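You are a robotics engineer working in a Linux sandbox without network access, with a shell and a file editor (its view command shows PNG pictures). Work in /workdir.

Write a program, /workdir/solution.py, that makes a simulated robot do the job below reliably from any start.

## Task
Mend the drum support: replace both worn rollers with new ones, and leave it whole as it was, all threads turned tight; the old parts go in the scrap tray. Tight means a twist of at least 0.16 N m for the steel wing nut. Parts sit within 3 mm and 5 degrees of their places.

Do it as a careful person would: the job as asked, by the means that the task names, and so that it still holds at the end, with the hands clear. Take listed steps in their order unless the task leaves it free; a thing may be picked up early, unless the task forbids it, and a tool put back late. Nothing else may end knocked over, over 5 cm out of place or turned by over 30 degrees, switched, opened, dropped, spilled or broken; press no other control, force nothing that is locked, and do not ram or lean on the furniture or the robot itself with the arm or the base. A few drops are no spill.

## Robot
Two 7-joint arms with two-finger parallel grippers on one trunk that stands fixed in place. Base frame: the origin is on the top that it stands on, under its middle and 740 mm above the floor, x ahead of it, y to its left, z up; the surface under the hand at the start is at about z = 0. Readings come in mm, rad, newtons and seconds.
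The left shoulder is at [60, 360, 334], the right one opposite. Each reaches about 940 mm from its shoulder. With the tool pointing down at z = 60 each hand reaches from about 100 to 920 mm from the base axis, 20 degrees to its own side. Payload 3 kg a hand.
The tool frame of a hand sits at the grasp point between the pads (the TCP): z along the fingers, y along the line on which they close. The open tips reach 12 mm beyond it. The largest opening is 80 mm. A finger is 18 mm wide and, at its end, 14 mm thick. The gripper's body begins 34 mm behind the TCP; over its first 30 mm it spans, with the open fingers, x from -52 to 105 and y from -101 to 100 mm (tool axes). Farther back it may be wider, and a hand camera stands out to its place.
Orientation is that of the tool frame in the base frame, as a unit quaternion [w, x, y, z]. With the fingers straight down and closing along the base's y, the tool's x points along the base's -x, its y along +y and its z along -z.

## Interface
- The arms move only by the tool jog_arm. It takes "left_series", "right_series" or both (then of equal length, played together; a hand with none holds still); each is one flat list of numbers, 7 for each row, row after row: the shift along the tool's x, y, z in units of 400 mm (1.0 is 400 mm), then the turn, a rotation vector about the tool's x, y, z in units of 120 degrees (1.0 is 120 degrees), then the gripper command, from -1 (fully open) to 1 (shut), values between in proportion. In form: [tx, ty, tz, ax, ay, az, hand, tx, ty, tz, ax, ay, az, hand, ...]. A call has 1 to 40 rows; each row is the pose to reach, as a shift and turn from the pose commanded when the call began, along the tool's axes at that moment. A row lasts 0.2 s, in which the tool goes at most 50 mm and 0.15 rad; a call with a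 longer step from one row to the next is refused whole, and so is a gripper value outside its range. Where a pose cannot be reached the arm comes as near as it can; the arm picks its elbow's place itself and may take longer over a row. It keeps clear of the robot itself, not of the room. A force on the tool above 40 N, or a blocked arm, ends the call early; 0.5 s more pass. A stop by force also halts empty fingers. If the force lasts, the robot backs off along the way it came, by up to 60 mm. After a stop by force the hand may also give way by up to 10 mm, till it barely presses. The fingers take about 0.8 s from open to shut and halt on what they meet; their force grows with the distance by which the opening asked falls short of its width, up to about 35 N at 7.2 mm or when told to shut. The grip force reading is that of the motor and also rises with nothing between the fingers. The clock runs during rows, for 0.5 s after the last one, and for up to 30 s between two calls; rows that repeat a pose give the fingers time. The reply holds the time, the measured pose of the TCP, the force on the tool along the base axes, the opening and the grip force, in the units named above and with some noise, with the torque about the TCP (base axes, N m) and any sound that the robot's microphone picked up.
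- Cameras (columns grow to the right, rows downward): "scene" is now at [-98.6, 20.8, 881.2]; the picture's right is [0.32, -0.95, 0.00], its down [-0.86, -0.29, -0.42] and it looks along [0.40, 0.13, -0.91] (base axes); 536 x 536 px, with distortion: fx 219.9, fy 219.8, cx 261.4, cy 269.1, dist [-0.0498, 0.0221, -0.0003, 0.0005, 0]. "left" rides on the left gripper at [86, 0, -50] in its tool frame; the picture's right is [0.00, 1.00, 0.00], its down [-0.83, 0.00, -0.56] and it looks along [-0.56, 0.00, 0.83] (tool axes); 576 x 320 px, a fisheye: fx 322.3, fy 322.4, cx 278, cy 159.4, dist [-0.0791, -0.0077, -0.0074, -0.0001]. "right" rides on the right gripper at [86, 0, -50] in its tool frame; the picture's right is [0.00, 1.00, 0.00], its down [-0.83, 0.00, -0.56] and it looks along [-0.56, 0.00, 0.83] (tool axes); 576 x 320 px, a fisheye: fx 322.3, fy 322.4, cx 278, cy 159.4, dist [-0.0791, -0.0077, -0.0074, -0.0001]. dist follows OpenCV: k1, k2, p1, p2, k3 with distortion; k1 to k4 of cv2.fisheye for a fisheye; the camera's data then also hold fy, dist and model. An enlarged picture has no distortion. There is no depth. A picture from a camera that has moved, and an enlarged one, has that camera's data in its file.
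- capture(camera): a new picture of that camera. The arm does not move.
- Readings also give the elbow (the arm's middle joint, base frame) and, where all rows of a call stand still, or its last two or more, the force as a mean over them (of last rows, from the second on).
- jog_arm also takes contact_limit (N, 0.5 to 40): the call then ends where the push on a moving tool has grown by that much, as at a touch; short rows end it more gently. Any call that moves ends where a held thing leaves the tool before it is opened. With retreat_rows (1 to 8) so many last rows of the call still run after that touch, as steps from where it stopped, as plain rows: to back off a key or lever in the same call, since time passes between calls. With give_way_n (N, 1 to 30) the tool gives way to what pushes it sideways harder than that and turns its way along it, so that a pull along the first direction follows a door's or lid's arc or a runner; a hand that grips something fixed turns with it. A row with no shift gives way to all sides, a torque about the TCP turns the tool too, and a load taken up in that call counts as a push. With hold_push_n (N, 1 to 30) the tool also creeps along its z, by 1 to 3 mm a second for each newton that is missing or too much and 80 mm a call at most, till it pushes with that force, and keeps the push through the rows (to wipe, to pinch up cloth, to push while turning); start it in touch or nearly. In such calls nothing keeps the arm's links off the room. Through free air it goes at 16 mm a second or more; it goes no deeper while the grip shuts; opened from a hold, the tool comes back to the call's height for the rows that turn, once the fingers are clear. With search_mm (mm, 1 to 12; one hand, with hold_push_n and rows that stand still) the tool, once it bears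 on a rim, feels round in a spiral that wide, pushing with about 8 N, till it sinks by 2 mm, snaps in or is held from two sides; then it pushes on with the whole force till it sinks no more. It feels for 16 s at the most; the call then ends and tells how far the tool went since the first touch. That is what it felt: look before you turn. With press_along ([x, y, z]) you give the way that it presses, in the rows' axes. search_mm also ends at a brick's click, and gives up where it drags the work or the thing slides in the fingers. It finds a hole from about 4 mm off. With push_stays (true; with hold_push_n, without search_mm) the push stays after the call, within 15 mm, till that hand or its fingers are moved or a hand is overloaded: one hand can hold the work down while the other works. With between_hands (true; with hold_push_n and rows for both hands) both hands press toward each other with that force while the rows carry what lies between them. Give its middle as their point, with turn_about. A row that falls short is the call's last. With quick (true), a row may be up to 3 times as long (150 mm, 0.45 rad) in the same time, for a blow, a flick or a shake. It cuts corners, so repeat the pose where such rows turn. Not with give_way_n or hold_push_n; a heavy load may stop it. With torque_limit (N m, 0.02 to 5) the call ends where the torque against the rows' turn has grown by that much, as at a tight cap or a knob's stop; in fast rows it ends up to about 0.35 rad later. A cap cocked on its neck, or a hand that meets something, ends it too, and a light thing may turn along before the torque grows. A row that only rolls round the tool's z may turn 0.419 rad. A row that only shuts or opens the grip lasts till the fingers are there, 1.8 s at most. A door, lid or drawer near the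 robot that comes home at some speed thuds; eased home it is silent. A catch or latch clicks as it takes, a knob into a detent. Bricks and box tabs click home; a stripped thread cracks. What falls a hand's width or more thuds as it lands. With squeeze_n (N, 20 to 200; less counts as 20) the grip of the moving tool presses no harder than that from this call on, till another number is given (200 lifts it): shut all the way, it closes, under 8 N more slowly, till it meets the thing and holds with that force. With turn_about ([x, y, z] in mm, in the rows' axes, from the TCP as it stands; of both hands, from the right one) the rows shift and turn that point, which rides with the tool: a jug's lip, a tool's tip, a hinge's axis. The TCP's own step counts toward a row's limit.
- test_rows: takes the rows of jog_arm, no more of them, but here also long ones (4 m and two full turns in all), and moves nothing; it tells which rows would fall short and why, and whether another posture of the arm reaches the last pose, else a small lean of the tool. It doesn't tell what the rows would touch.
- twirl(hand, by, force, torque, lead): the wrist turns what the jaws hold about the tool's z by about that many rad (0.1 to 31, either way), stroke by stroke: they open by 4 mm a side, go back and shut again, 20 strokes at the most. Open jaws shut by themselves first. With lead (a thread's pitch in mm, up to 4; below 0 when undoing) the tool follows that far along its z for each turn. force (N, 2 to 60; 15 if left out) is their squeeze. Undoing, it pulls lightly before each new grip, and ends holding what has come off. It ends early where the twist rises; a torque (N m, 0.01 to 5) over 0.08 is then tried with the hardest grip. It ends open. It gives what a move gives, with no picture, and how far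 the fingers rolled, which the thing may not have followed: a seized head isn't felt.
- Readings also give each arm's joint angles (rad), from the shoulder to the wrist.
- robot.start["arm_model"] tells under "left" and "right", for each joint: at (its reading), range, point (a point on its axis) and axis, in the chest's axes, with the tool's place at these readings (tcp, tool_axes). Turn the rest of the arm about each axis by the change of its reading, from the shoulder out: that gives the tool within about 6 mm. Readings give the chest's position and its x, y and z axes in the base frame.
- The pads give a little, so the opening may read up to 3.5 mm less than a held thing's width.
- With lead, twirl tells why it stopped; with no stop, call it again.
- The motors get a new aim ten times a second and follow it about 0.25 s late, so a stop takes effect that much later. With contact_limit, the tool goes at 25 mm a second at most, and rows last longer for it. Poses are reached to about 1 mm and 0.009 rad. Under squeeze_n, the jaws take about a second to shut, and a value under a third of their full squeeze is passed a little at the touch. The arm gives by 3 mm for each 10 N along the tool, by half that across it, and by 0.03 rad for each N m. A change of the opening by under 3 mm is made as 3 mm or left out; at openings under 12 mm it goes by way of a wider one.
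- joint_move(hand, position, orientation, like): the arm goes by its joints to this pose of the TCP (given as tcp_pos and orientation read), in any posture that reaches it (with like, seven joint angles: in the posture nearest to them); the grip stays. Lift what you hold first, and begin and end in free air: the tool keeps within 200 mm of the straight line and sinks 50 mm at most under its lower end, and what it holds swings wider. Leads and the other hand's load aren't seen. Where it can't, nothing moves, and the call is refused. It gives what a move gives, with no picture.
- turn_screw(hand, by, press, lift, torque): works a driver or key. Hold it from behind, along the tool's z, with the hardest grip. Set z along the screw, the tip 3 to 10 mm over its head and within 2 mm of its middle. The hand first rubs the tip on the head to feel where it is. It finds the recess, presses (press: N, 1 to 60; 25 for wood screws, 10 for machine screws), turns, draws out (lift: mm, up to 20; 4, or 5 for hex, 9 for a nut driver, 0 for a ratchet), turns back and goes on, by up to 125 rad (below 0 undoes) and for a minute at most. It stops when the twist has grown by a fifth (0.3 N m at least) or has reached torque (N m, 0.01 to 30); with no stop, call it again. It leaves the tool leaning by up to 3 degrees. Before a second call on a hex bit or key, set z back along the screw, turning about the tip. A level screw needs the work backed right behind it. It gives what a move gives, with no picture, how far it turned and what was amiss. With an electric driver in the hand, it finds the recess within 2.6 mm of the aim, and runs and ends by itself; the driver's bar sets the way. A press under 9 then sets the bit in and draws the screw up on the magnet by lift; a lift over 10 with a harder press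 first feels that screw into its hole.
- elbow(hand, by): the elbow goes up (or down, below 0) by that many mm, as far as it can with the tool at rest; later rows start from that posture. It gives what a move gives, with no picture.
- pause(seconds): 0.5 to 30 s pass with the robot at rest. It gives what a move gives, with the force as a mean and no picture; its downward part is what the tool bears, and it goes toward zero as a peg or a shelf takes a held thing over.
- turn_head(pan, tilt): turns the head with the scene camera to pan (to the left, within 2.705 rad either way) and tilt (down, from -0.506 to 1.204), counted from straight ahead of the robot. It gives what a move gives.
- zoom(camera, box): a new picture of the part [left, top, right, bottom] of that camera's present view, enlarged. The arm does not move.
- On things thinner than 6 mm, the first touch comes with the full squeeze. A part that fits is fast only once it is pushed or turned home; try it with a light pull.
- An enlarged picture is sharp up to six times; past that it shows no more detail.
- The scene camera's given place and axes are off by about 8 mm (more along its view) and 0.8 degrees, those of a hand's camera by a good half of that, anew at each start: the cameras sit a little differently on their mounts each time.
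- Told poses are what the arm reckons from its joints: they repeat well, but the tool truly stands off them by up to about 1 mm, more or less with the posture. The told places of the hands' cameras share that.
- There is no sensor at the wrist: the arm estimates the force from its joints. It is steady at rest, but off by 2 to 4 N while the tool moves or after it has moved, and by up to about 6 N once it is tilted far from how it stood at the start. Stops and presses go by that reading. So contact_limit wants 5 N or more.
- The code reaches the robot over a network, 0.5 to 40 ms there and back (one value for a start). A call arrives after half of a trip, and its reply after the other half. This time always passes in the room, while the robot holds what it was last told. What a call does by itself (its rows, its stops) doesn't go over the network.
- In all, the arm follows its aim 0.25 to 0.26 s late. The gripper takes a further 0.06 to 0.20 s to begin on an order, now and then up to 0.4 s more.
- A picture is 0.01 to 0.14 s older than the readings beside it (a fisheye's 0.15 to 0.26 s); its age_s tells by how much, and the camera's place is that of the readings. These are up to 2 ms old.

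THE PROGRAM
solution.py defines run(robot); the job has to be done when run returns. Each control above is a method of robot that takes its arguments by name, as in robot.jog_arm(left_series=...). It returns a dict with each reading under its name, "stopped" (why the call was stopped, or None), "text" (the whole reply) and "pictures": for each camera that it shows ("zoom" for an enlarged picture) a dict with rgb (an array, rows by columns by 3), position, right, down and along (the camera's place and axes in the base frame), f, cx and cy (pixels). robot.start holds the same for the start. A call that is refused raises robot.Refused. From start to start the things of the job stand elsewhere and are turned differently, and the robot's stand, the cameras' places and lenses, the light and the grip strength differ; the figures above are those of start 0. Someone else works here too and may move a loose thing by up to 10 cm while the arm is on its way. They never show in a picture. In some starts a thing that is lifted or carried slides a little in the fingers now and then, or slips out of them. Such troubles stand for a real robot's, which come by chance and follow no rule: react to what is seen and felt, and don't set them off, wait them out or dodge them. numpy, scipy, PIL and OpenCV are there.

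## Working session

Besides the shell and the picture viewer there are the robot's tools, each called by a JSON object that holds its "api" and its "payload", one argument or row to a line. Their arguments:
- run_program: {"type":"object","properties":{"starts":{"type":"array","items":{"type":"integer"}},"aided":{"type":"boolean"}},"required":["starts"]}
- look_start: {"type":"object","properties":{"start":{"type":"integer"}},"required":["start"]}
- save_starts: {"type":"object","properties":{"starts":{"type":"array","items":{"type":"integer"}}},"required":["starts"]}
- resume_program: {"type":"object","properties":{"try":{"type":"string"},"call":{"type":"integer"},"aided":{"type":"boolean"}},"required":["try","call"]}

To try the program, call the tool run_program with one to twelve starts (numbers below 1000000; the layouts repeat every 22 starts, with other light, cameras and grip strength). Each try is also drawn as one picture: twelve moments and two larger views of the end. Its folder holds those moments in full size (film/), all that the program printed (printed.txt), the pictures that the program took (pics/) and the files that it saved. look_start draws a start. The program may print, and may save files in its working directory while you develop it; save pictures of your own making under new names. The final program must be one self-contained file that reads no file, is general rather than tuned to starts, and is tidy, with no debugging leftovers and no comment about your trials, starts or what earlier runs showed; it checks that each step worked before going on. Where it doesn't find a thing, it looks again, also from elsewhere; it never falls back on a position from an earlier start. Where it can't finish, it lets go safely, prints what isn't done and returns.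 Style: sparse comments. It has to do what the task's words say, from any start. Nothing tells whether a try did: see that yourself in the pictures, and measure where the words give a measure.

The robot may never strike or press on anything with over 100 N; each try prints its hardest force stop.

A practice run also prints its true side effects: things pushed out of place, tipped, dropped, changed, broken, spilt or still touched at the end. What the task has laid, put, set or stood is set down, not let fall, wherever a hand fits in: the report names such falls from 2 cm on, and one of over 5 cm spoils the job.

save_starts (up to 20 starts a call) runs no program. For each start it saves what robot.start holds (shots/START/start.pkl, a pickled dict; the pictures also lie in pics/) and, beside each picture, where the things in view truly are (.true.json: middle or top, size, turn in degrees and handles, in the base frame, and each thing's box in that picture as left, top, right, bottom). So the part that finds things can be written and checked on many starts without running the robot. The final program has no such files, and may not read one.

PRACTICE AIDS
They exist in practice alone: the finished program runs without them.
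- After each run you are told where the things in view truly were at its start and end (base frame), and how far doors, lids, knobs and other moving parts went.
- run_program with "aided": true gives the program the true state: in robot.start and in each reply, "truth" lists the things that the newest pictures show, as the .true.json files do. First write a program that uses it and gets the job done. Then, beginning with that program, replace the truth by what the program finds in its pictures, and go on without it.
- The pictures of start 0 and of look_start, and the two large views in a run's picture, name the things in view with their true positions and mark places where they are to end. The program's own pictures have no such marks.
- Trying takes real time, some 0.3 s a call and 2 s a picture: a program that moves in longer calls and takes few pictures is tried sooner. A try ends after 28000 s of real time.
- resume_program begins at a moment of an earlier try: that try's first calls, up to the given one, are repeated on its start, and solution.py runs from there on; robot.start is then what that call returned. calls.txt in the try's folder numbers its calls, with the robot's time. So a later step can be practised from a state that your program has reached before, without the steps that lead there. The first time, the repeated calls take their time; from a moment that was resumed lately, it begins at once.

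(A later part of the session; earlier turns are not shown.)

```bash
cd /workdir && ls && ls src dev runs && wc -l src/*.py && cat src/a_core.py
```

```text
dev
dev_cam.py
mont.py
pics
runs
shots
solution.py
src
start0
tools_layouts.py
dev:
col.py
e1.py
e10.py
e2.py
e3.py
e4.py
e5.py
e6.py
e7.py
e8.py
e9.py
kin.py
lg.py
lib0.py
meas1.py
meas2.py
meas3.py
mock.py
t1.py
t2.py
tv.py

runs:
003_start9
004_start0
005_start0
006_start0
007_start0
008_start0
009_start0
010_start0
011_start0
012_start0
014_start0
015_start20
016_start0
016_start5
017_start0
017_start5

src:
a_core.py
b_plan.py
d_job.py
t_eyes.py
  379 src/a_core.py
  160 src/b_plan.py
  408 src/d_job.py
  141 src/t_eyes.py
 1088 total
"""Mend the drum support: swap its two worn rollers for new ones and put it together again.

Lengths are in mm and angles in rad, in the base frame. A hand's pose is (x, y, z, yaw, lean):
the hand camera looks along yaw, and with lean the hand's body tips that way.
"""
import math
from collections import namedtuple

import cv2
import numpy as np
from scipy.optimize import least_squares
from scipy.spatial.transform import Rotation

PI = math.pi
UP = np.array([0.0, 0.0, 1.0])
HALF_SPAN = 90.0
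STUD_TOP = 96.7
THREAD_PITCH = 1.5
CRUISE = 135.0
FLAT = PI / 8  # between a nut's wings and the flats of its hub

# grip: height of the TCP over the part's foot; seat: height of that foot on the support.
Kind = namedtuple("Kind", "name reach height grip width opening lean seat")
NUT = Kind("wing nut", 22.0, 22.0, 14.5, 19.7, 48.0, 0.0, 81.0)
BAR = Kind("tie bar", 113.0, 20.0, 19.0, 5.8, 24.0, 0.0, 76.0)
SLEEVE = Kind("sleeve", 10.5, 18.0, 15.0, 20.3, 42.0, 0.0, 58.0)
WORN = Kind("worn roller", 29.0, 30.0, 23.0, 57.4, 74.0, math.radians(38), 28.0)
NEW = WORN._replace(name="new roller")


def upright(kind):
    return kind._replace(lean=0.0) if kind.lean else kind


class Trouble(Exception):
    """The job cannot go on."""


class Setback(Trouble):
    """A step failed in a way that another attempt may mend."""


def wrap(angle, period=2 * PI):
    return (angle + period / 2) % period - period / 2


def heading(yaw):
    yaw = np.asarray(yaw, float)
    return np.stack([np.cos(yaw), np.sin(yaw), np.zeros_like(yaw)], -1)


def spin(yaw):
    return np.stack([heading(yaw), heading(np.asarray(yaw) + PI / 2), np.broadcast_to(UP, heading(yaw).shape)], -1)


def tool_axes(pose):
    pose = np.asarray(pose, float)
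    ahead, side = heading(pose[..., 3]), heading(pose[..., 3] + PI / 2)
    c, s = np.cos(pose[..., 4:5]), np.sin(pose[..., 4:5])
    return np.stack([s * UP - c * ahead, side, -s * ahead - c * UP], -1)


def at_height(pose, z):
    pose = np.array(pose, float)
    pose[..., 2] = z
    return pose


def flat_distance(a, b):
    return np.linalg.norm(np.asarray(a)[..., :2] - np.asarray(b)[..., :2], axis=-1)


def stride(a, b, step, turn):
    return max(np.linalg.norm(b[:3] - a[:3]) / step, np.linalg.norm(b[3:] - a[3:]) / turn)


def between(a, b, step, turn):
    count = max(1, math.ceil(stride(a, b, step, turn) - 1e-6))
    return a + (b - a) * np.linspace(0, 1, count + 1)[1:, None]


def grid(*axes):
    return np.stack(np.meshgrid(*axes, indexing="ij"), -1).reshape(-1, len(axes))


# ---------------------------------------------------------------- solids

def prism(centre, z0, z1, half=(0.0, 0.0), yaw=0.0, radius=0.0):
    """Distance function of an upright box, grown sideways by radius."""
    axes = spin(yaw)[:2, :2]
    centre = np.array(centre[:2], float)

    def distance(points):
        d = np.abs((points[..., :2] - centre) @ axes) - half
        side = np.linalg.norm(np.maximum(d, 0), axis=-1) + np.minimum(d.max(-1), 0) - radius
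        over = np.maximum(points[..., 2] - z1, z0 - points[..., 2])
        return np.hypot(np.maximum(side, 0), np.maximum(over, 0)) + np.minimum(np.maximum(side, over), 0)
    return distance


def rod(a, b, radius):
    a, b = np.array(a, float), np.array(b, float)

    def distance(points):
        t = np.clip((points - a) @ (b - a) / max((b - a) @ (b - a), 1e-9), 0, 1)
        return np.linalg.norm(points - a - t[..., None] * (b - a), axis=-1) - radius
    return distance


def shell(x, y, z, step):
    """Points on the surface of a box."""
    axes = [np.linspace(lo, hi, math.ceil((hi - lo) / step) + 1) for lo, hi in (x, y, z)]
    points = grid(*axes)
    return points[((points == points.min(0)) | (points == points.max(0))).any(1)]


def hand_points(opening, step):
    h = opening / 2
    finger = np.vstack([shell((-9, 9), (h, h + 14), (-8, 12), step * 0.7),
                        shell((-10, 10), (h + 9, h + 20), (-18, -18), step),
                        shell((-10, 10), (h + 13, h + 27), (-34, -28), step)])
    return np.vstack([finger, finger * (1, -1, 1),
                      shell((-19, 19), (-101, 101), (-50, -34), step),
                      shell((-26, 26), (-102, 102), (-150, -70), step * 2.5),
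                      shell((-52, -26), (-17, 17), (-90, -44), step),
                      shell((74, 110), (-14, 14), (-88, -46), step * 1.5),
                      shell((30, 74), (-14, 14), (-90, -74), step * 2)])


class Part:
    def __init__(self, kind, place, yaw=0.0, post=None):
        self.kind, self.place, self.yaw, self.post = kind, np.array(place, float), yaw, post

    def solid(self):
        z0, z1 = self.place[2], self.place[2] + self.kind.height
        if self.kind is BAR:
            return prism(self.place, z0, z1, (112, 14), self.yaw)
        if self.kind is NUT:
            return prism(self.place, z0, z1, (12, 1), self.yaw, 10)
        return prism(self.place, z0, z1, radius=self.kind.reach)

    def points(self):
        """Its outline at foot and top, about its foot, in its own axes."""
        if self.kind is BAR:
            return shell((-112, 112), (-14, 14), (0, 20), 28)
        rim = heading(np.arange(20) * PI / 10) * self.kind.reach
        return np.vstack([rim + UP * 0.01, rim + UP * self.kind.height])


class Support:
    def __init__(self, centre, yaw):
        """The idler pulley lies to the left of yaw."""
        self.centre, self.yaw = np.array([centre[0], centre[1], 0.0]), yaw

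    def post(self, index):
        """Posts are 0 and 1; 0.5 is the middle between them."""
        return self.centre + heading(self.yaw) * HALF_SPAN * (2 * index - 1)

    def solids(self):
        side = heading(self.yaw + PI / 2)
        return [prism(self.centre + 17 * side, 0, 21, (131, 56), self.yaw),
                prism(self.centre + 17 * side, 0, 9, (152, 12), self.yaw),
                prism(self.centre + 45 * side, 0, 59, radius=22),
                prism(self.post(0), 0, STUD_TOP, radius=5), prism(self.post(1), 0, STUD_TOP, radius=5)]


class Tray:
    FLOOR, RIM = 4.0, 35.0

    def __init__(self, centre, yaw):
        self.centre, self.yaw = np.array([centre[0], centre[1], 0.0]), yaw

    def solid(self):
        outer = prism(self.centre, 0, self.RIM, (85, 55), self.yaw)
        inner = prism(self.centre, -99, 999, (72, 42), self.yaw, 6)
        return lambda points: np.maximum(outer(points), -inner(points))

    def holds(self, place):
        return bool((np.abs((place - self.centre) @ spin(self.yaw))[:2] < (60, 30)).all())


class Leaflet:
    WIDTH, DEPTH, HEIGHT, SLOPE = 420.0, 193.0, 265.0, math.radians(28)

    def __init__(self, foot, yaw):
        """foot is the middle of the sheet's lower edge; the sheet leans back to the left of yaw."""
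        self.foot, self.yaw = np.array([foot[0], foot[1], 0.0]), yaw

    def solid(self):
        back = heading(self.yaw + PI / 2)
        box = prism(self.foot + back * self.DEPTH / 2, 0, self.HEIGHT, (self.WIDTH / 2, self.DEPTH / 2), self.yaw, 10)
        front = UP * math.sin(self.SLOPE) - back * math.cos(self.SLOPE)
        return lambda points: np.maximum(box(points), (points - self.foot) @ front - 10)


def trunk_solids():
    solids = [prism((0, 0), 0, 55, radius=50), prism((20, 0), 45, 98, (52, 30)),
              prism((-70, 0), 0, 200, (65, 40)), rod((-15, 0, 90), (-100, 0, 850), 34)]
    for y in (-360, 360):
        solids += [prism((30, y), 0, 30, (105, 100)), prism((60, y), 0, 400, radius=75)]
    return solids


def clearance(solids, points, radii=0.0):
    """The least gap between the solids and each set of points."""
    gap = np.full(points.shape[:-2], 500.0)
    for solid in solids:
        gap = np.minimum(gap, (solid(points) - radii).min(-1))
    return gap


# ---------------------------------------------------------------- arms

class Chain:
    """Kinematics of one arm, for many poses at once."""

    def __init__(self, model, chest):
        self.rest, self.limits = np.array(model["at"]), np.array(model["range"])
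        self.pivots = np.array(model["point"]) + chest
        self.axes = np.array(model["axis"]) / np.linalg.norm(model["axis"], axis=1)[:, None]
        self.tcp, self.tool = np.array(model["tcp"]) + chest, np.array(model["tool_axes"]).T
        self.shoulder = self.pivots[0]
        self.senses = np.sign(self.axes[[0, 6], 2])

    def forward(self, joints):
        turn, shift = np.tile(np.eye(3), (len(joints), 1, 1)), np.zeros((len(joints), 3))
        pivots, axes = [], []
        for i, (pivot, axis) in enumerate(zip(self.pivots, self.axes)):
            pivots.append(turn @ pivot + shift)
            axes.append(turn @ axis)
            k = np.cross(np.eye(3), axis)
            angle = (joints[:, i] - self.rest[i])[:, None, None]
            turn = turn @ (np.eye(3) + np.sin(angle) * k + (1 - np.cos(angle)) * (k @ k))
            shift = pivots[-1] - turn @ pivot
        return turn @ self.tcp + shift, turn @ self.tool, np.stack(pivots, 1), np.stack(axes, 1)

    def azimuth(self, points):
        return np.arctan2(points[..., 1] - self.shoulder[1], points[..., 0] - self.shoulder[0])

    def yaw_of(self, joints):
        return joints[[0, 6]] @ self.senses

    def joints_for(self, poses):
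        """Joint angles with the elbow upright, and which of the poses they do reach."""
        goal, axes = poses[:, :3], tool_axes(poses)
        azimuth = self.azimuth(goal - 200 * axes[..., 2])
        joints = np.tile([0.0, 0.3, 0.0, 2.2, 0.0, 0.6, 0.0], (len(poses), 1))
        joints[:, 0], joints[:, 6] = azimuth * self.senses[0], (poses[:, 3] - azimuth) * self.senses[1]
        free = [0, 1, 3, 4, 5, 6]
        for _ in range(14):
            tcp, tool, pivots, hinges = self.forward(joints)
            twist = np.cross(tool.swapaxes(1, 2), axes.swapaxes(1, 2)).sum(1) / 2
            error = np.hstack([(goal - tcp) / 300, twist])
            reached = np.abs(error).max(1) < 0.003
            if reached.all():
                break
            jacobian = np.concatenate([np.cross(hinges, tcp[:, None] - pivots) / 300, hinges], 2)[:, free]
            step = np.linalg.solve(jacobian @ jacobian.swapaxes(1, 2) + 1e-3 * np.eye(6), jacobian @ error[..., None])
            joints[:, free] += step[..., 0] / np.maximum(1, np.abs(step).max(1) / 0.5)
        return joints, reached

    def solve(self, poses):
        """For each pose, the room left in the tightest joint and the middles of balls that cover the links."""
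        joints, reached = self.joints_for(poses)
        room = np.minimum(joints - self.limits[:, 0], self.limits[:, 1] - joints)
        room[:, 3] = np.minimum(2 * room[:, 3], joints[:, 3] - 0.85)
        return np.where(reached, room.min(1), -1.0), self.balls(joints)

    def balls(self, joints):
        tcp, tool, pivots, hinges = self.forward(joints)
        forearm = pivots[:, 3, None] + (pivots[:, 4] - pivots[:, 3])[:, None] * np.linspace(0, 1, 7)[:, None]
        across = 68 * hinges[:, 5, None]
        neck = tcp[:, None] - tool[:, None, :, 2] * np.array([150, 195, 235])[:, None]
        return np.concatenate([forearm, forearm[:, 4:] + across, forearm[:, 4:] - across, neck], 1)


class Arm:
    def __init__(self, robot, name):
        self.robot, self.name = robot, name
        self.chain = Chain(robot.start["arm_model"][name], np.array(robot.start["chest position"]))
        self.load, self.parked = None, False
        self.read(robot.start)
        self.resync()
        self.opening = self.width

    def read(self, reply):
        w, x, y, z = reply[self.name + "_orientation"]
        self.tcp = np.array(reply[self.name + "_tcp_pos"], float)
        self.axes = Rotation.from_quat([x, y, z, w]).as_matrix()
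        self.joints = np.array(reply[self.name + "_joint angles"], float)
        self.width = reply[self.name + "_gripper_width"]
        self.stopped = reply.get("stopped")

    def resync(self):
        """Take the measured pose for the commanded one, as the robot does after a stop."""
        near = self.chain.yaw_of(self.joints)
        yaw = near + wrap(math.atan2(self.axes[1, 1], self.axes[0, 1]) - PI / 2 - near)
        self.pose = np.array([*self.tcp, yaw, math.asin(self.axes[2, 0])])
        self.aim, self.aim_axes = self.tcp.copy(), self.axes.copy()

    def trim(self):
        """In free air, draw the reckoned command toward the readings."""
        error = self.tcp - self.aim
        self.aim += error * (1.0 if np.linalg.norm(error) > 1.8 else 0.3)
        twist = Rotation.from_matrix(self.axes @ self.aim_axes.T).as_rotvec()
        gain = 1.0 if np.linalg.norm(twist) > 0.025 else 0.25
        self.aim_axes = Rotation.from_rotvec(twist * gain).as_matrix() @ self.aim_axes

    def series(self, poses, openings):
        shifts = (poses[:, :3] - self.aim) @ self.aim_axes / 400
        turns = Rotation.from_matrix(self.aim_axes.T @ tool_axes(poses)).as_rotvec()
        for before, turn in zip(turns, turns[1:]):
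            if np.linalg.norm(turn - before) > PI:
                turn *= 1 - 2 * PI / np.linalg.norm(turn)
        grips = np.clip(1 - np.broadcast_to(openings, len(poses)) / 40, -1, 1)
        return {self.name + "_series": np.column_stack([shifts, turns / (2 * PI / 3), grips]).ravel().tolist()}

    def play(self, poses, openings, **options):
        """One jog through the poses. True if it ran to its end."""
        poses = np.array(poses, float)
        self.opening = float(np.ravel(openings)[-1])
        reply = self.robot.jog_arm(**self.series(poses, openings), **options)
        self.read(reply)
        if "out of reach" in reply["text"]:
            self.resync()
            raise Setback(f"the {self.name} arm fell short of a pose")
        if self.stopped and "on the row's line" in self.stopped:
            way = poses[-1, :3] - self.aim
            self.aim = self.aim + way * ((self.tcp - self.aim) @ way) / max(way @ way, 1e-9)
            self.pose = np.array([*self.aim, *poses[-1, 3:]])
            self.aim_axes = tool_axes(self.pose)
        elif self.stopped or "hold_push_n" in options:
            self.resync()
        else:
            self.pose, self.aim, self.aim_axes = poses[-1], poses[-1, :3].copy(), tool_axes(poses[-1])
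        return not self.stopped

    def move(self, *goals, opening=None, step=35.0, turn=0.12, rest=0, **options):
        """Go through the goals on straight lines. True if nothing stopped the hand."""
        stops = [self.pose, *(np.array(goal, float) for goal in goals)]
        rows = np.vstack([between(a, b, step, turn) for a, b in zip(stops, stops[1:])] + [stops[-1]] * rest)
        while len(rows):
            wide = np.linalg.norm(rows[:40, 3:] - self.pose[3:], axis=1) > 3.0
            count = wide.argmax() if wide.any() else len(wide)
            if not self.play(rows[:count], self.opening if opening is None else opening, **options):
                return False
            rows = rows[count:]
        return True

    def grip(self, opening):
        self.move(self.pose, opening=opening)

    def feel_down(self, z, step=2.0, limit=5.0):
        """Lower the hand to z. True if it touched something on the way."""
        return not self.move(at_height(self.pose, z), step=step, contact_limit=limit)

    def in_reach(self, goals):
        stops = [self.pose, *goals]
        rows = np.vstack([between(a, b, 150, 1.0) for a, b in zip(stops, stops[1:])])[:40]
        try:
            text = self.robot.test_rows(**self.series(rows, self.opening))["text"]
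        except self.robot.Refused as e:
            print('   refused', e)
            return True
        if "fall short" in text: print('   test', self.pose.round(2), np.round(goals, 2).tolist(), self.joints, text[:300])
        return "fall short" not in text

    def raise_elbow(self):
        if abs(self.joints[2]) > 0.3:
            try:
                self.read(self.robot.elbow(hand=self.name, by=200))
            except self.robot.Refused:
                return
            self.trim()

    def solids(self):
        tcp, tool, pivots, _ = (value[0] for value in self.chain.forward(self.joints[None]))
        return [rod(pivots[0], pivots[0], 135), rod(pivots[0], pivots[3], 80), rod(pivots[3], pivots[4], 70),
                rod(tcp - 200 * tool[:, 2], tcp - 70 * tool[:, 2], 110)]
```

```bash
cd /workdir && cat src/b_plan.py && cat src/t_eyes.py
```

```text
# ---------------------------------------------------------------- planning

class OutOfReach(Setback):
    """This arm has no clear way to the pose."""


class Room:
    """What is known of the table, and the ways for the arms among the things on it."""

    def __init__(self, arms):
        self.arms = arms
        self.support = self.tray = self.leaflet = None
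        self.parts = []
        self.ground = np.zeros((0, 4))  # x, y, bare radius, distance from the table's edge
        self.random = np.random.default_rng(0)

    def other(self, arm):
        return self.arms[1 - self.arms.index(arm)]

    def solids(self, ignore=()):
        held = [arm.load for arm in self.arms]
        things = [part for part in self.parts if part not in ignore and part not in held] + [self.tray, self.leaflet]
        return trunk_solids() + self.support.solids() + [thing.solid() for thing in things if thing]

    def check(self, arm, poses, body, solids):
        """Joint room and least gap for each pose."""
        room, balls = arm.chain.solve(poses)
        gap = np.full(len(poses), -99.0)
        live = room > 0
        if live.any():
            points = poses[live, None, :3] + body @ tool_axes(poses[live]).swapaxes(1, 2)
            gap[live] = np.minimum(clearance(solids, points), clearance(solids, balls[live], 68))
        return room, gap

    def rank(self, arm, poses, opening, ignore=(), bonus=0.0):
        """The poses that the hand can come down to, best first."""
        solids = self.solids(ignore)
        room, gap = self.check(arm, poses, hand_points(opening, 9), solids)
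        score = np.broadcast_to(bonus, len(poses)) - 1.5 * np.abs(poses[:, 3] - arm.pose[3])
        keep = (room > 0.06) & (gap > 1.5)
        poses, room, gap, score = poses[keep], room[keep], gap[keep], score[keep]
        if not len(poses):
            return poses
        room_above, gap_above = self.check(arm, at_height(poses, CRUISE), hand_points(opening, 25), solids)
        room = np.minimum(room, room_above)
        score = score + 3 * np.minimum(gap, 8) + 0.5 * np.minimum(gap, 30) + 0.3 * np.minimum(gap_above, 40)
        order = np.argsort(-score - 40 * np.minimum(room, 0.4))
        return poses[order][((room > 0.06) & (gap_above > 8))[order]]

    def routes(self, arm, goal):
        """Clear ways from where the hand is to the goal, short ones first."""
        body = hand_points(arm.opening, 30)
        if arm.load:
            outline = arm.load.points() - UP * arm.load.kind.grip
            body = np.vstack([body, outline @ tool_axes([0, 0, 0, 0, arm.pose[4]])])
        solids = self.solids() + self.other(arm).solids()
        start = arm.pose
        room, gap = self.check(arm, np.array([start, goal]), body, solids)
        need = min(25.0, gap[room > 0].min(initial=99) - 3)

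        def clear(*goals):
            stops = [start, *goals]
            poses = np.vstack([between(a, b, 25, 0.2) for a, b in zip(stops, stops[1:])])
            rooms, gaps = self.check(arm, poses, body, solids)
            tight = ~((rooms > 0.02) & (gaps > need))
            return not tight[0 if room[0] > 0.02 else min(3, len(poses) - 1):].any()

        if clear(goal):
            yield [goal]
        for spread in (0.5, 1.0, 2.0):
            vias = start + (goal - start) * self.random.random((150, 5))
            vias += self.random.normal(size=(150, 5)) * (110, 110, 70, 0.3, 0) * spread
            vias[:, 2] = np.clip(vias[:, 2], CRUISE, 560)
            rooms, gaps = self.check(arm, vias, body, solids)
            vias = vias[(rooms > 0.15) & (gaps > 35)]
            for via in sorted(vias, key=lambda via: stride(start, via, 1, 0.01) + stride(via, goal, 1, 0.01))[:25]:
                if clear(via, goal):
                    yield [via, goal]
        for z in (330, 420):
            high = [at_height(start, max(z, start[2])), at_height(goal, max(z, goal[2])), goal]
            if clear(*high):
                yield high

    def travel(self, arm, poses, opening=None):
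        """Bring the hand over the first of the poses that the robot can reach, and return that pose."""
        if arm.pose[2] < CRUISE - 3:
            arm.move(at_height(arm.pose, CRUISE), step=20)
        arm.raise_elbow()
        tried = []
        for pose in poses:
            if len(tried) == 8:
                break
            if any(stride(pose, other, 15, 0.3) < 1 for other in tried):
                continue
            tried.append(pose)
            for _, goals in zip(range(2), self.routes(arm, at_height(pose, max(CRUISE, pose[2])))):
                if arm.in_reach([*goals, pose]):
                    arm.parked = False
                    if not arm.move(*goals, opening=opening, rest=2):
                        raise Setback(f"the {arm.name} arm was stopped on its way: {arm.stopped}")
                    arm.trim()
                    return np.array(pose)
        raise OutOfReach(f"the {arm.name} arm finds no way to its next place")

    def park(self, arm):
        """Lift the hand out of the other's way and out of the head's sight."""
        if arm.parked:
            return
        spots = self.ground[np.abs(flat_distance(self.ground, arm.chain.shoulder) - 385) < 25]
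        apart = np.minimum(flat_distance(spots, self.support.centre), flat_distance(spots, self.other(arm).chain.shoulder))
        azimuth = arm.chain.azimuth(spots)
        order = np.argsort(-apart - 6 * np.minimum(spots[:, 3], 170) + 900 * np.maximum(np.abs(azimuth) - 1, 0))
        poses = np.column_stack([spots[:, :2], np.full(len(spots), 500), azimuth, np.zeros(len(spots))])
        self.travel(arm, poses[order])
        arm.parked = True

    def engage(self, arm):
        self.park(self.other(arm))

    def bare_spots(self, part, arms):
        """Places on the table for a part that these arms reach, best first."""
        spots = self.ground[(self.ground[:, 2] > min(part.kind.reach, 30) + 12) & (self.ground[:, 3] > 90)]
        reach = {arm: np.abs(flat_distance(spots, arm.chain.shoulder) - 525) < 200 for arm in self.arms}
        wanted = np.all([reach[arm] for arm in arms], 0)
        shared = np.all(list(reach.values()), 0)[wanted]
        places = np.column_stack([spots[wanted, :2], np.zeros(wanted.sum())])
        outline = places[:, None] + part.points() @ spin(part.yaw).T
        space = clearance(self.solids([part]), outline)
        if self.leaflet:
            space = np.minimum(space, clearance([self.leaflet.solid()], outline) - 40)
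        score = 5 * np.minimum(space, 60) - flat_distance(places, self.support.centre) - 80 * shared
        chosen = []
        for i in np.argsort(-score):
            if space[i] > 22 and len(chosen) < 30 and all(flat_distance(places[i], place) > 40 for place in chosen):
                under = self.ground[flat_distance(outline[i, :, None], self.ground).argmin(1)]
                if under[:, 2].min() > 0 and under[:, 3].min() > 45:
                    chosen.append(places[i])
        return chosen


def stances(place, kind, yaws=None):
    """Poses of the hand in which it holds a part of that kind with its foot at place."""
    yaws = np.arange(-5.0, 5.0, PI / 24) if yaws is None else np.array(yaws, float)
    points = place + UP * kind.grip + heading(yaws) * (2.0 if kind.lean else 0.0)
    return np.column_stack([points, yaws, np.full(len(yaws), kind.lean)])


def outlooks(point, heights):
    """Poses in which the hand's camera sees the point, and how far each has it from the best view."""
    yaw, ahead, side, z = grid(np.arange(-5.0, 5.0, PI / 8), [0, 25, 50], [-60, -30, 0, 30, 60], heights).T
    places = point * (1, 1, 0) - heading(yaw) * ahead[:, None] - heading(yaw + PI / 2) * side[:, None] + UP * z[:, None]
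    return np.column_stack([places, yaw, 0 * yaw]), np.hypot(ahead, side)


def turns_of(yaw, period):
    """The yaws that equal yaw but for that period."""
    yaws = wrap(yaw, period) + period * np.arange(-3, 4)
    return yaws[np.abs(yaws) < 5.2]


# ---------------------------------------------------------------- truth-based eyes (practice only)
NAMES = {"wing nut": "steel wing nut", "tie bar": "tie bar", "sleeve": "spacer sleeve", "worn roller": "worn roller", "new roller": "new roller"}
import json
LOG = []


def project(c, P):
    d = np.asarray(P, float) - c['position']
    z = d @ c['along']; x = d @ c['right']; y = d @ c['down']
    m = c.get('model')
    if m == 'fisheye':
        r = np.hypot(x, y) + 1e-9; t = np.arctan2(r, z); k = c['dist']; t2 = t * t
        s = t * (1 + t2 * (k[0] + t2 * (k[1] + t2 * (k[2] + t2 * k[3])))) / r
        a, b = x * s, y * s
    else:
        a, b = x / z, y / z
        if m == 'radial':
            k = c['dist']; r2 = a * a + b * b; g = 1 + r2 * (k[0] + r2 * (k[1] + r2 * k[4]))
            a, b = a * g + 2 * k[2] * a * b + k[3] * (r2 + 2 * a * a), b * g + k[2] * (r2 + 2 * b * b) + 2 * k[3] * a * b
    return np.stack([c['cx'] + c['f'] * a, c['cy'] + c.get('fy', c['f']) * b], -1)


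class Eyes:
    def __init__(self, robot, room):
        self.robot, self.room = robot, room
        self.known = {}
        self.lens = {}
        for arm in room.arms:
            c = dict(robot.start['pictures'][arm.name])
            self.lens[arm.name] = (c, arm.tcp.copy(), arm.axes.copy())

    def note(self, tag, arm, reply, part=None):
        truth = reply.get('truth') or []
        LOG.append(dict(tag=tag, arm=arm and arm.name, tcp=arm and arm.tcp.tolist(), axes=arm and arm.axes.tolist(), width=arm and arm.width, pose=arm and arm.pose.tolist(),
                        part=part and [part.kind.name, part.place.tolist(), part.yaw], truth=truth, text=reply['text'][-200:], clock=reply.get('clock')))
        json.dump(LOG, open('log.json', 'w'))
        for t in truth:
            if t['name'] == 'drum scrap': t = dict(t, name='scrap tray', centre=t['top'])
            if t['name'] in ('scrap tray', 'drum support leaflet'):
                old = self.known.get(t['name'])
                if old and (flat_distance(old['centre'], t['centre']) > 2 or abs(old['yaw'] - t['yaw']) > 1):
                    print('   MOVED', t['name'], old['centre'], old['yaw'], '->', t['centre'], t['yaw'], 't', reply.get('clock'))
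                self.known[t['name']] = t
                yaw = math.radians(t['yaw']); c = np.array(t['centre'])
                if t['name'] == 'scrap tray':
                    self.room.tray = Tray(c, yaw)
                else:
                    if heading(yaw + PI / 2) @ c < 0: yaw += PI
                    self.room.leaflet = Leaflet(c - heading(yaw + PI / 2) * 96.5, yaw)
        return truth

    def capture(self, arm, tag, part=None):
        return self.note(tag, arm, self.robot.capture(camera=arm.name), part)

    def zoom(self, arm, point, size, tag, part=None):
        c, p0, R0 = self.lens[arm.name]
        back = lambda P: (np.asarray(P) - arm.tcp) @ arm.axes @ R0.T + p0
        u, v = project(c, back(point))
        half = int(np.clip(322 * size / np.linalg.norm(back(point) - c['position']), 48, 159))
        u = int(np.clip(u, half, 575 - half)); v = int(np.clip(v, min(half, 40), 319 - min(half, 40))); hv = min(half, v, 319 - v)
        return self.note(tag, arm, self.robot.zoom(camera=arm.name, box=[u - half, v - hv, u + half, v + hv]), part)

    def survey(self):
        room = self.room
        truth = self.note('start', None, self.robot.start)
        get = lambda n: [t for t in truth if t['name'] == n]
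        bar, idler = get('tie bar')[0], get('idler pulley')[0]
        yaw = math.radians(bar['yaw'])
        if heading(yaw + PI / 2) @ (np.array(idler['centre']) - bar['centre']) < 0: yaw += PI
        room.support = Support(bar['centre'], yaw)
        room.parts += [Part(NEW, [*t['centre'][:2], 0]) for t in get('new roller')]
        c = self.robot.start['pictures']['scene']
        P = grid(np.arange(-200, 900, 4.), np.arange(-800, 800, 4.), [0.]).reshape(275, 400, 3)
        uv = project(c, P).astype(np.float32)
        L = np.log(cv2.GaussianBlur(cv2.remap(c['rgb'], uv[..., 0], uv[..., 1], cv2.INTER_LINEAR), (0, 0), 1) + 4.0)
        a, b = L[..., 0] - L[..., 1], L[..., 2] - L[..., 1]
        g = (a < -0.03) & (b < -0.12) & (a > -0.4)
        a0, b0 = np.median(a[g]), np.median(b[g])
        m = ((np.abs(a - a0) < 0.1) & (np.abs(b - b0) < 0.11)).astype(np.uint8)
        m = cv2.morphologyEx(m, cv2.MORPH_OPEN, np.ones((5, 5)))
        n, lab, st, _ = cv2.connectedComponentsWithStats(m)
        m = (lab == 1 + st[1:, 4].argmax()).astype(np.uint8)
        hull = np.zeros_like(m); cv2.fillConvexPoly(hull, cv2.convexHull(cv2.findNonZero(m)), 1)
        hull[[0, -1]] = 0; hull[:, [0, -1]] = 0
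        G = np.dstack([P[..., :2], 4 * cv2.distanceTransform(m, cv2.DIST_L2, 5), 4 * cv2.distanceTransform(hull, cv2.DIST_L2, 5)])[::4, ::4].reshape(-1, 4)
        room.ground = G[G[:, 3] > 0]

    def rough_support(self, arm):
        self.capture(arm, 'rough')

    def gauge_view(self, arm, post):
        if not any(l['tag'] == 'rough' and l['arm'] == arm.name for l in LOG): self.capture(arm, 'rough')
        self.zoom(arm, self.room.support.post(post) + 70 * UP, 50, 'gauge')

    def gauge(self, arm):
        arm.support = self.room.support

    def nearest(self, truth, part, place):
        others = [p for p in self.room.parts if p is not part and p.kind is part.kind]
        found = [t for t in truth if t['name'] == NAMES[part.kind.name] and all(flat_distance(t['centre'], p.place) > 12 for p in others)]
        return min(found, key=lambda t: flat_distance(t['centre'], place), default=None)

    def adopt(self, part, t):
        place = np.array([*t['centre'][:2], t['foot_top_z'][0]])
        if flat_distance(place, part.place) > 4 or t['tilt'] > 3:
            print('   MOVED', part.kind.name, part.place.round(), round(math.degrees(part.yaw)), '->', t['centre'], t['yaw'], 'tilt', t['tilt'])
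        if t['tilt'] > 20:
            raise Trouble('part is tipped')
        part.place = place
        part.yaw += wrap(math.radians(t['yaw']) - part.yaw, PI)

    def spot(self, arm, part, close):
        truth = self.zoom(arm, part.place + UP * 10, part.kind.reach + 16, 'close', part) if close else self.capture(arm, 'spot', part)
        t = self.nearest(truth, part, part.place)
        if t is None or flat_distance(t['centre'], part.place) > 130:
            return False
        self.adopt(part, t)
        return True

    def seek(self, part):
        t = self.nearest(self.note('seek', None, self.robot.capture(camera='scene'), part), part, part.place)
        if t:
            self.adopt(part, t)
        return bool(t)

    def spot_tray(self, arm):
        self.capture(arm, 'tray')
        return True

    def held(self, arm):
        part = arm.load
        t = self.nearest(self.zoom(arm, arm.tcp - UP * 6, min(part.kind.reach + 10, 60), 'held', part), part, arm.tcp)
        if t is None:
            print('   held part not seen')
            return None
        foot = np.array([*t['centre'][:2], t['foot_top_z'][0]])
        offset = (foot - arm.tcp) @ spin(arm.pose[3])
        print('   held', part.kind.name, offset.round(1), 'tilt', t['tilt'], 'w', arm.width, 'SLID' if abs(offset[2] + part.kind.grip) > 2.5 or abs(offset[0] + 2 * bool(part.kind.lean)) > 2 or t['tilt'] > 2 else '')
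        return offset
```

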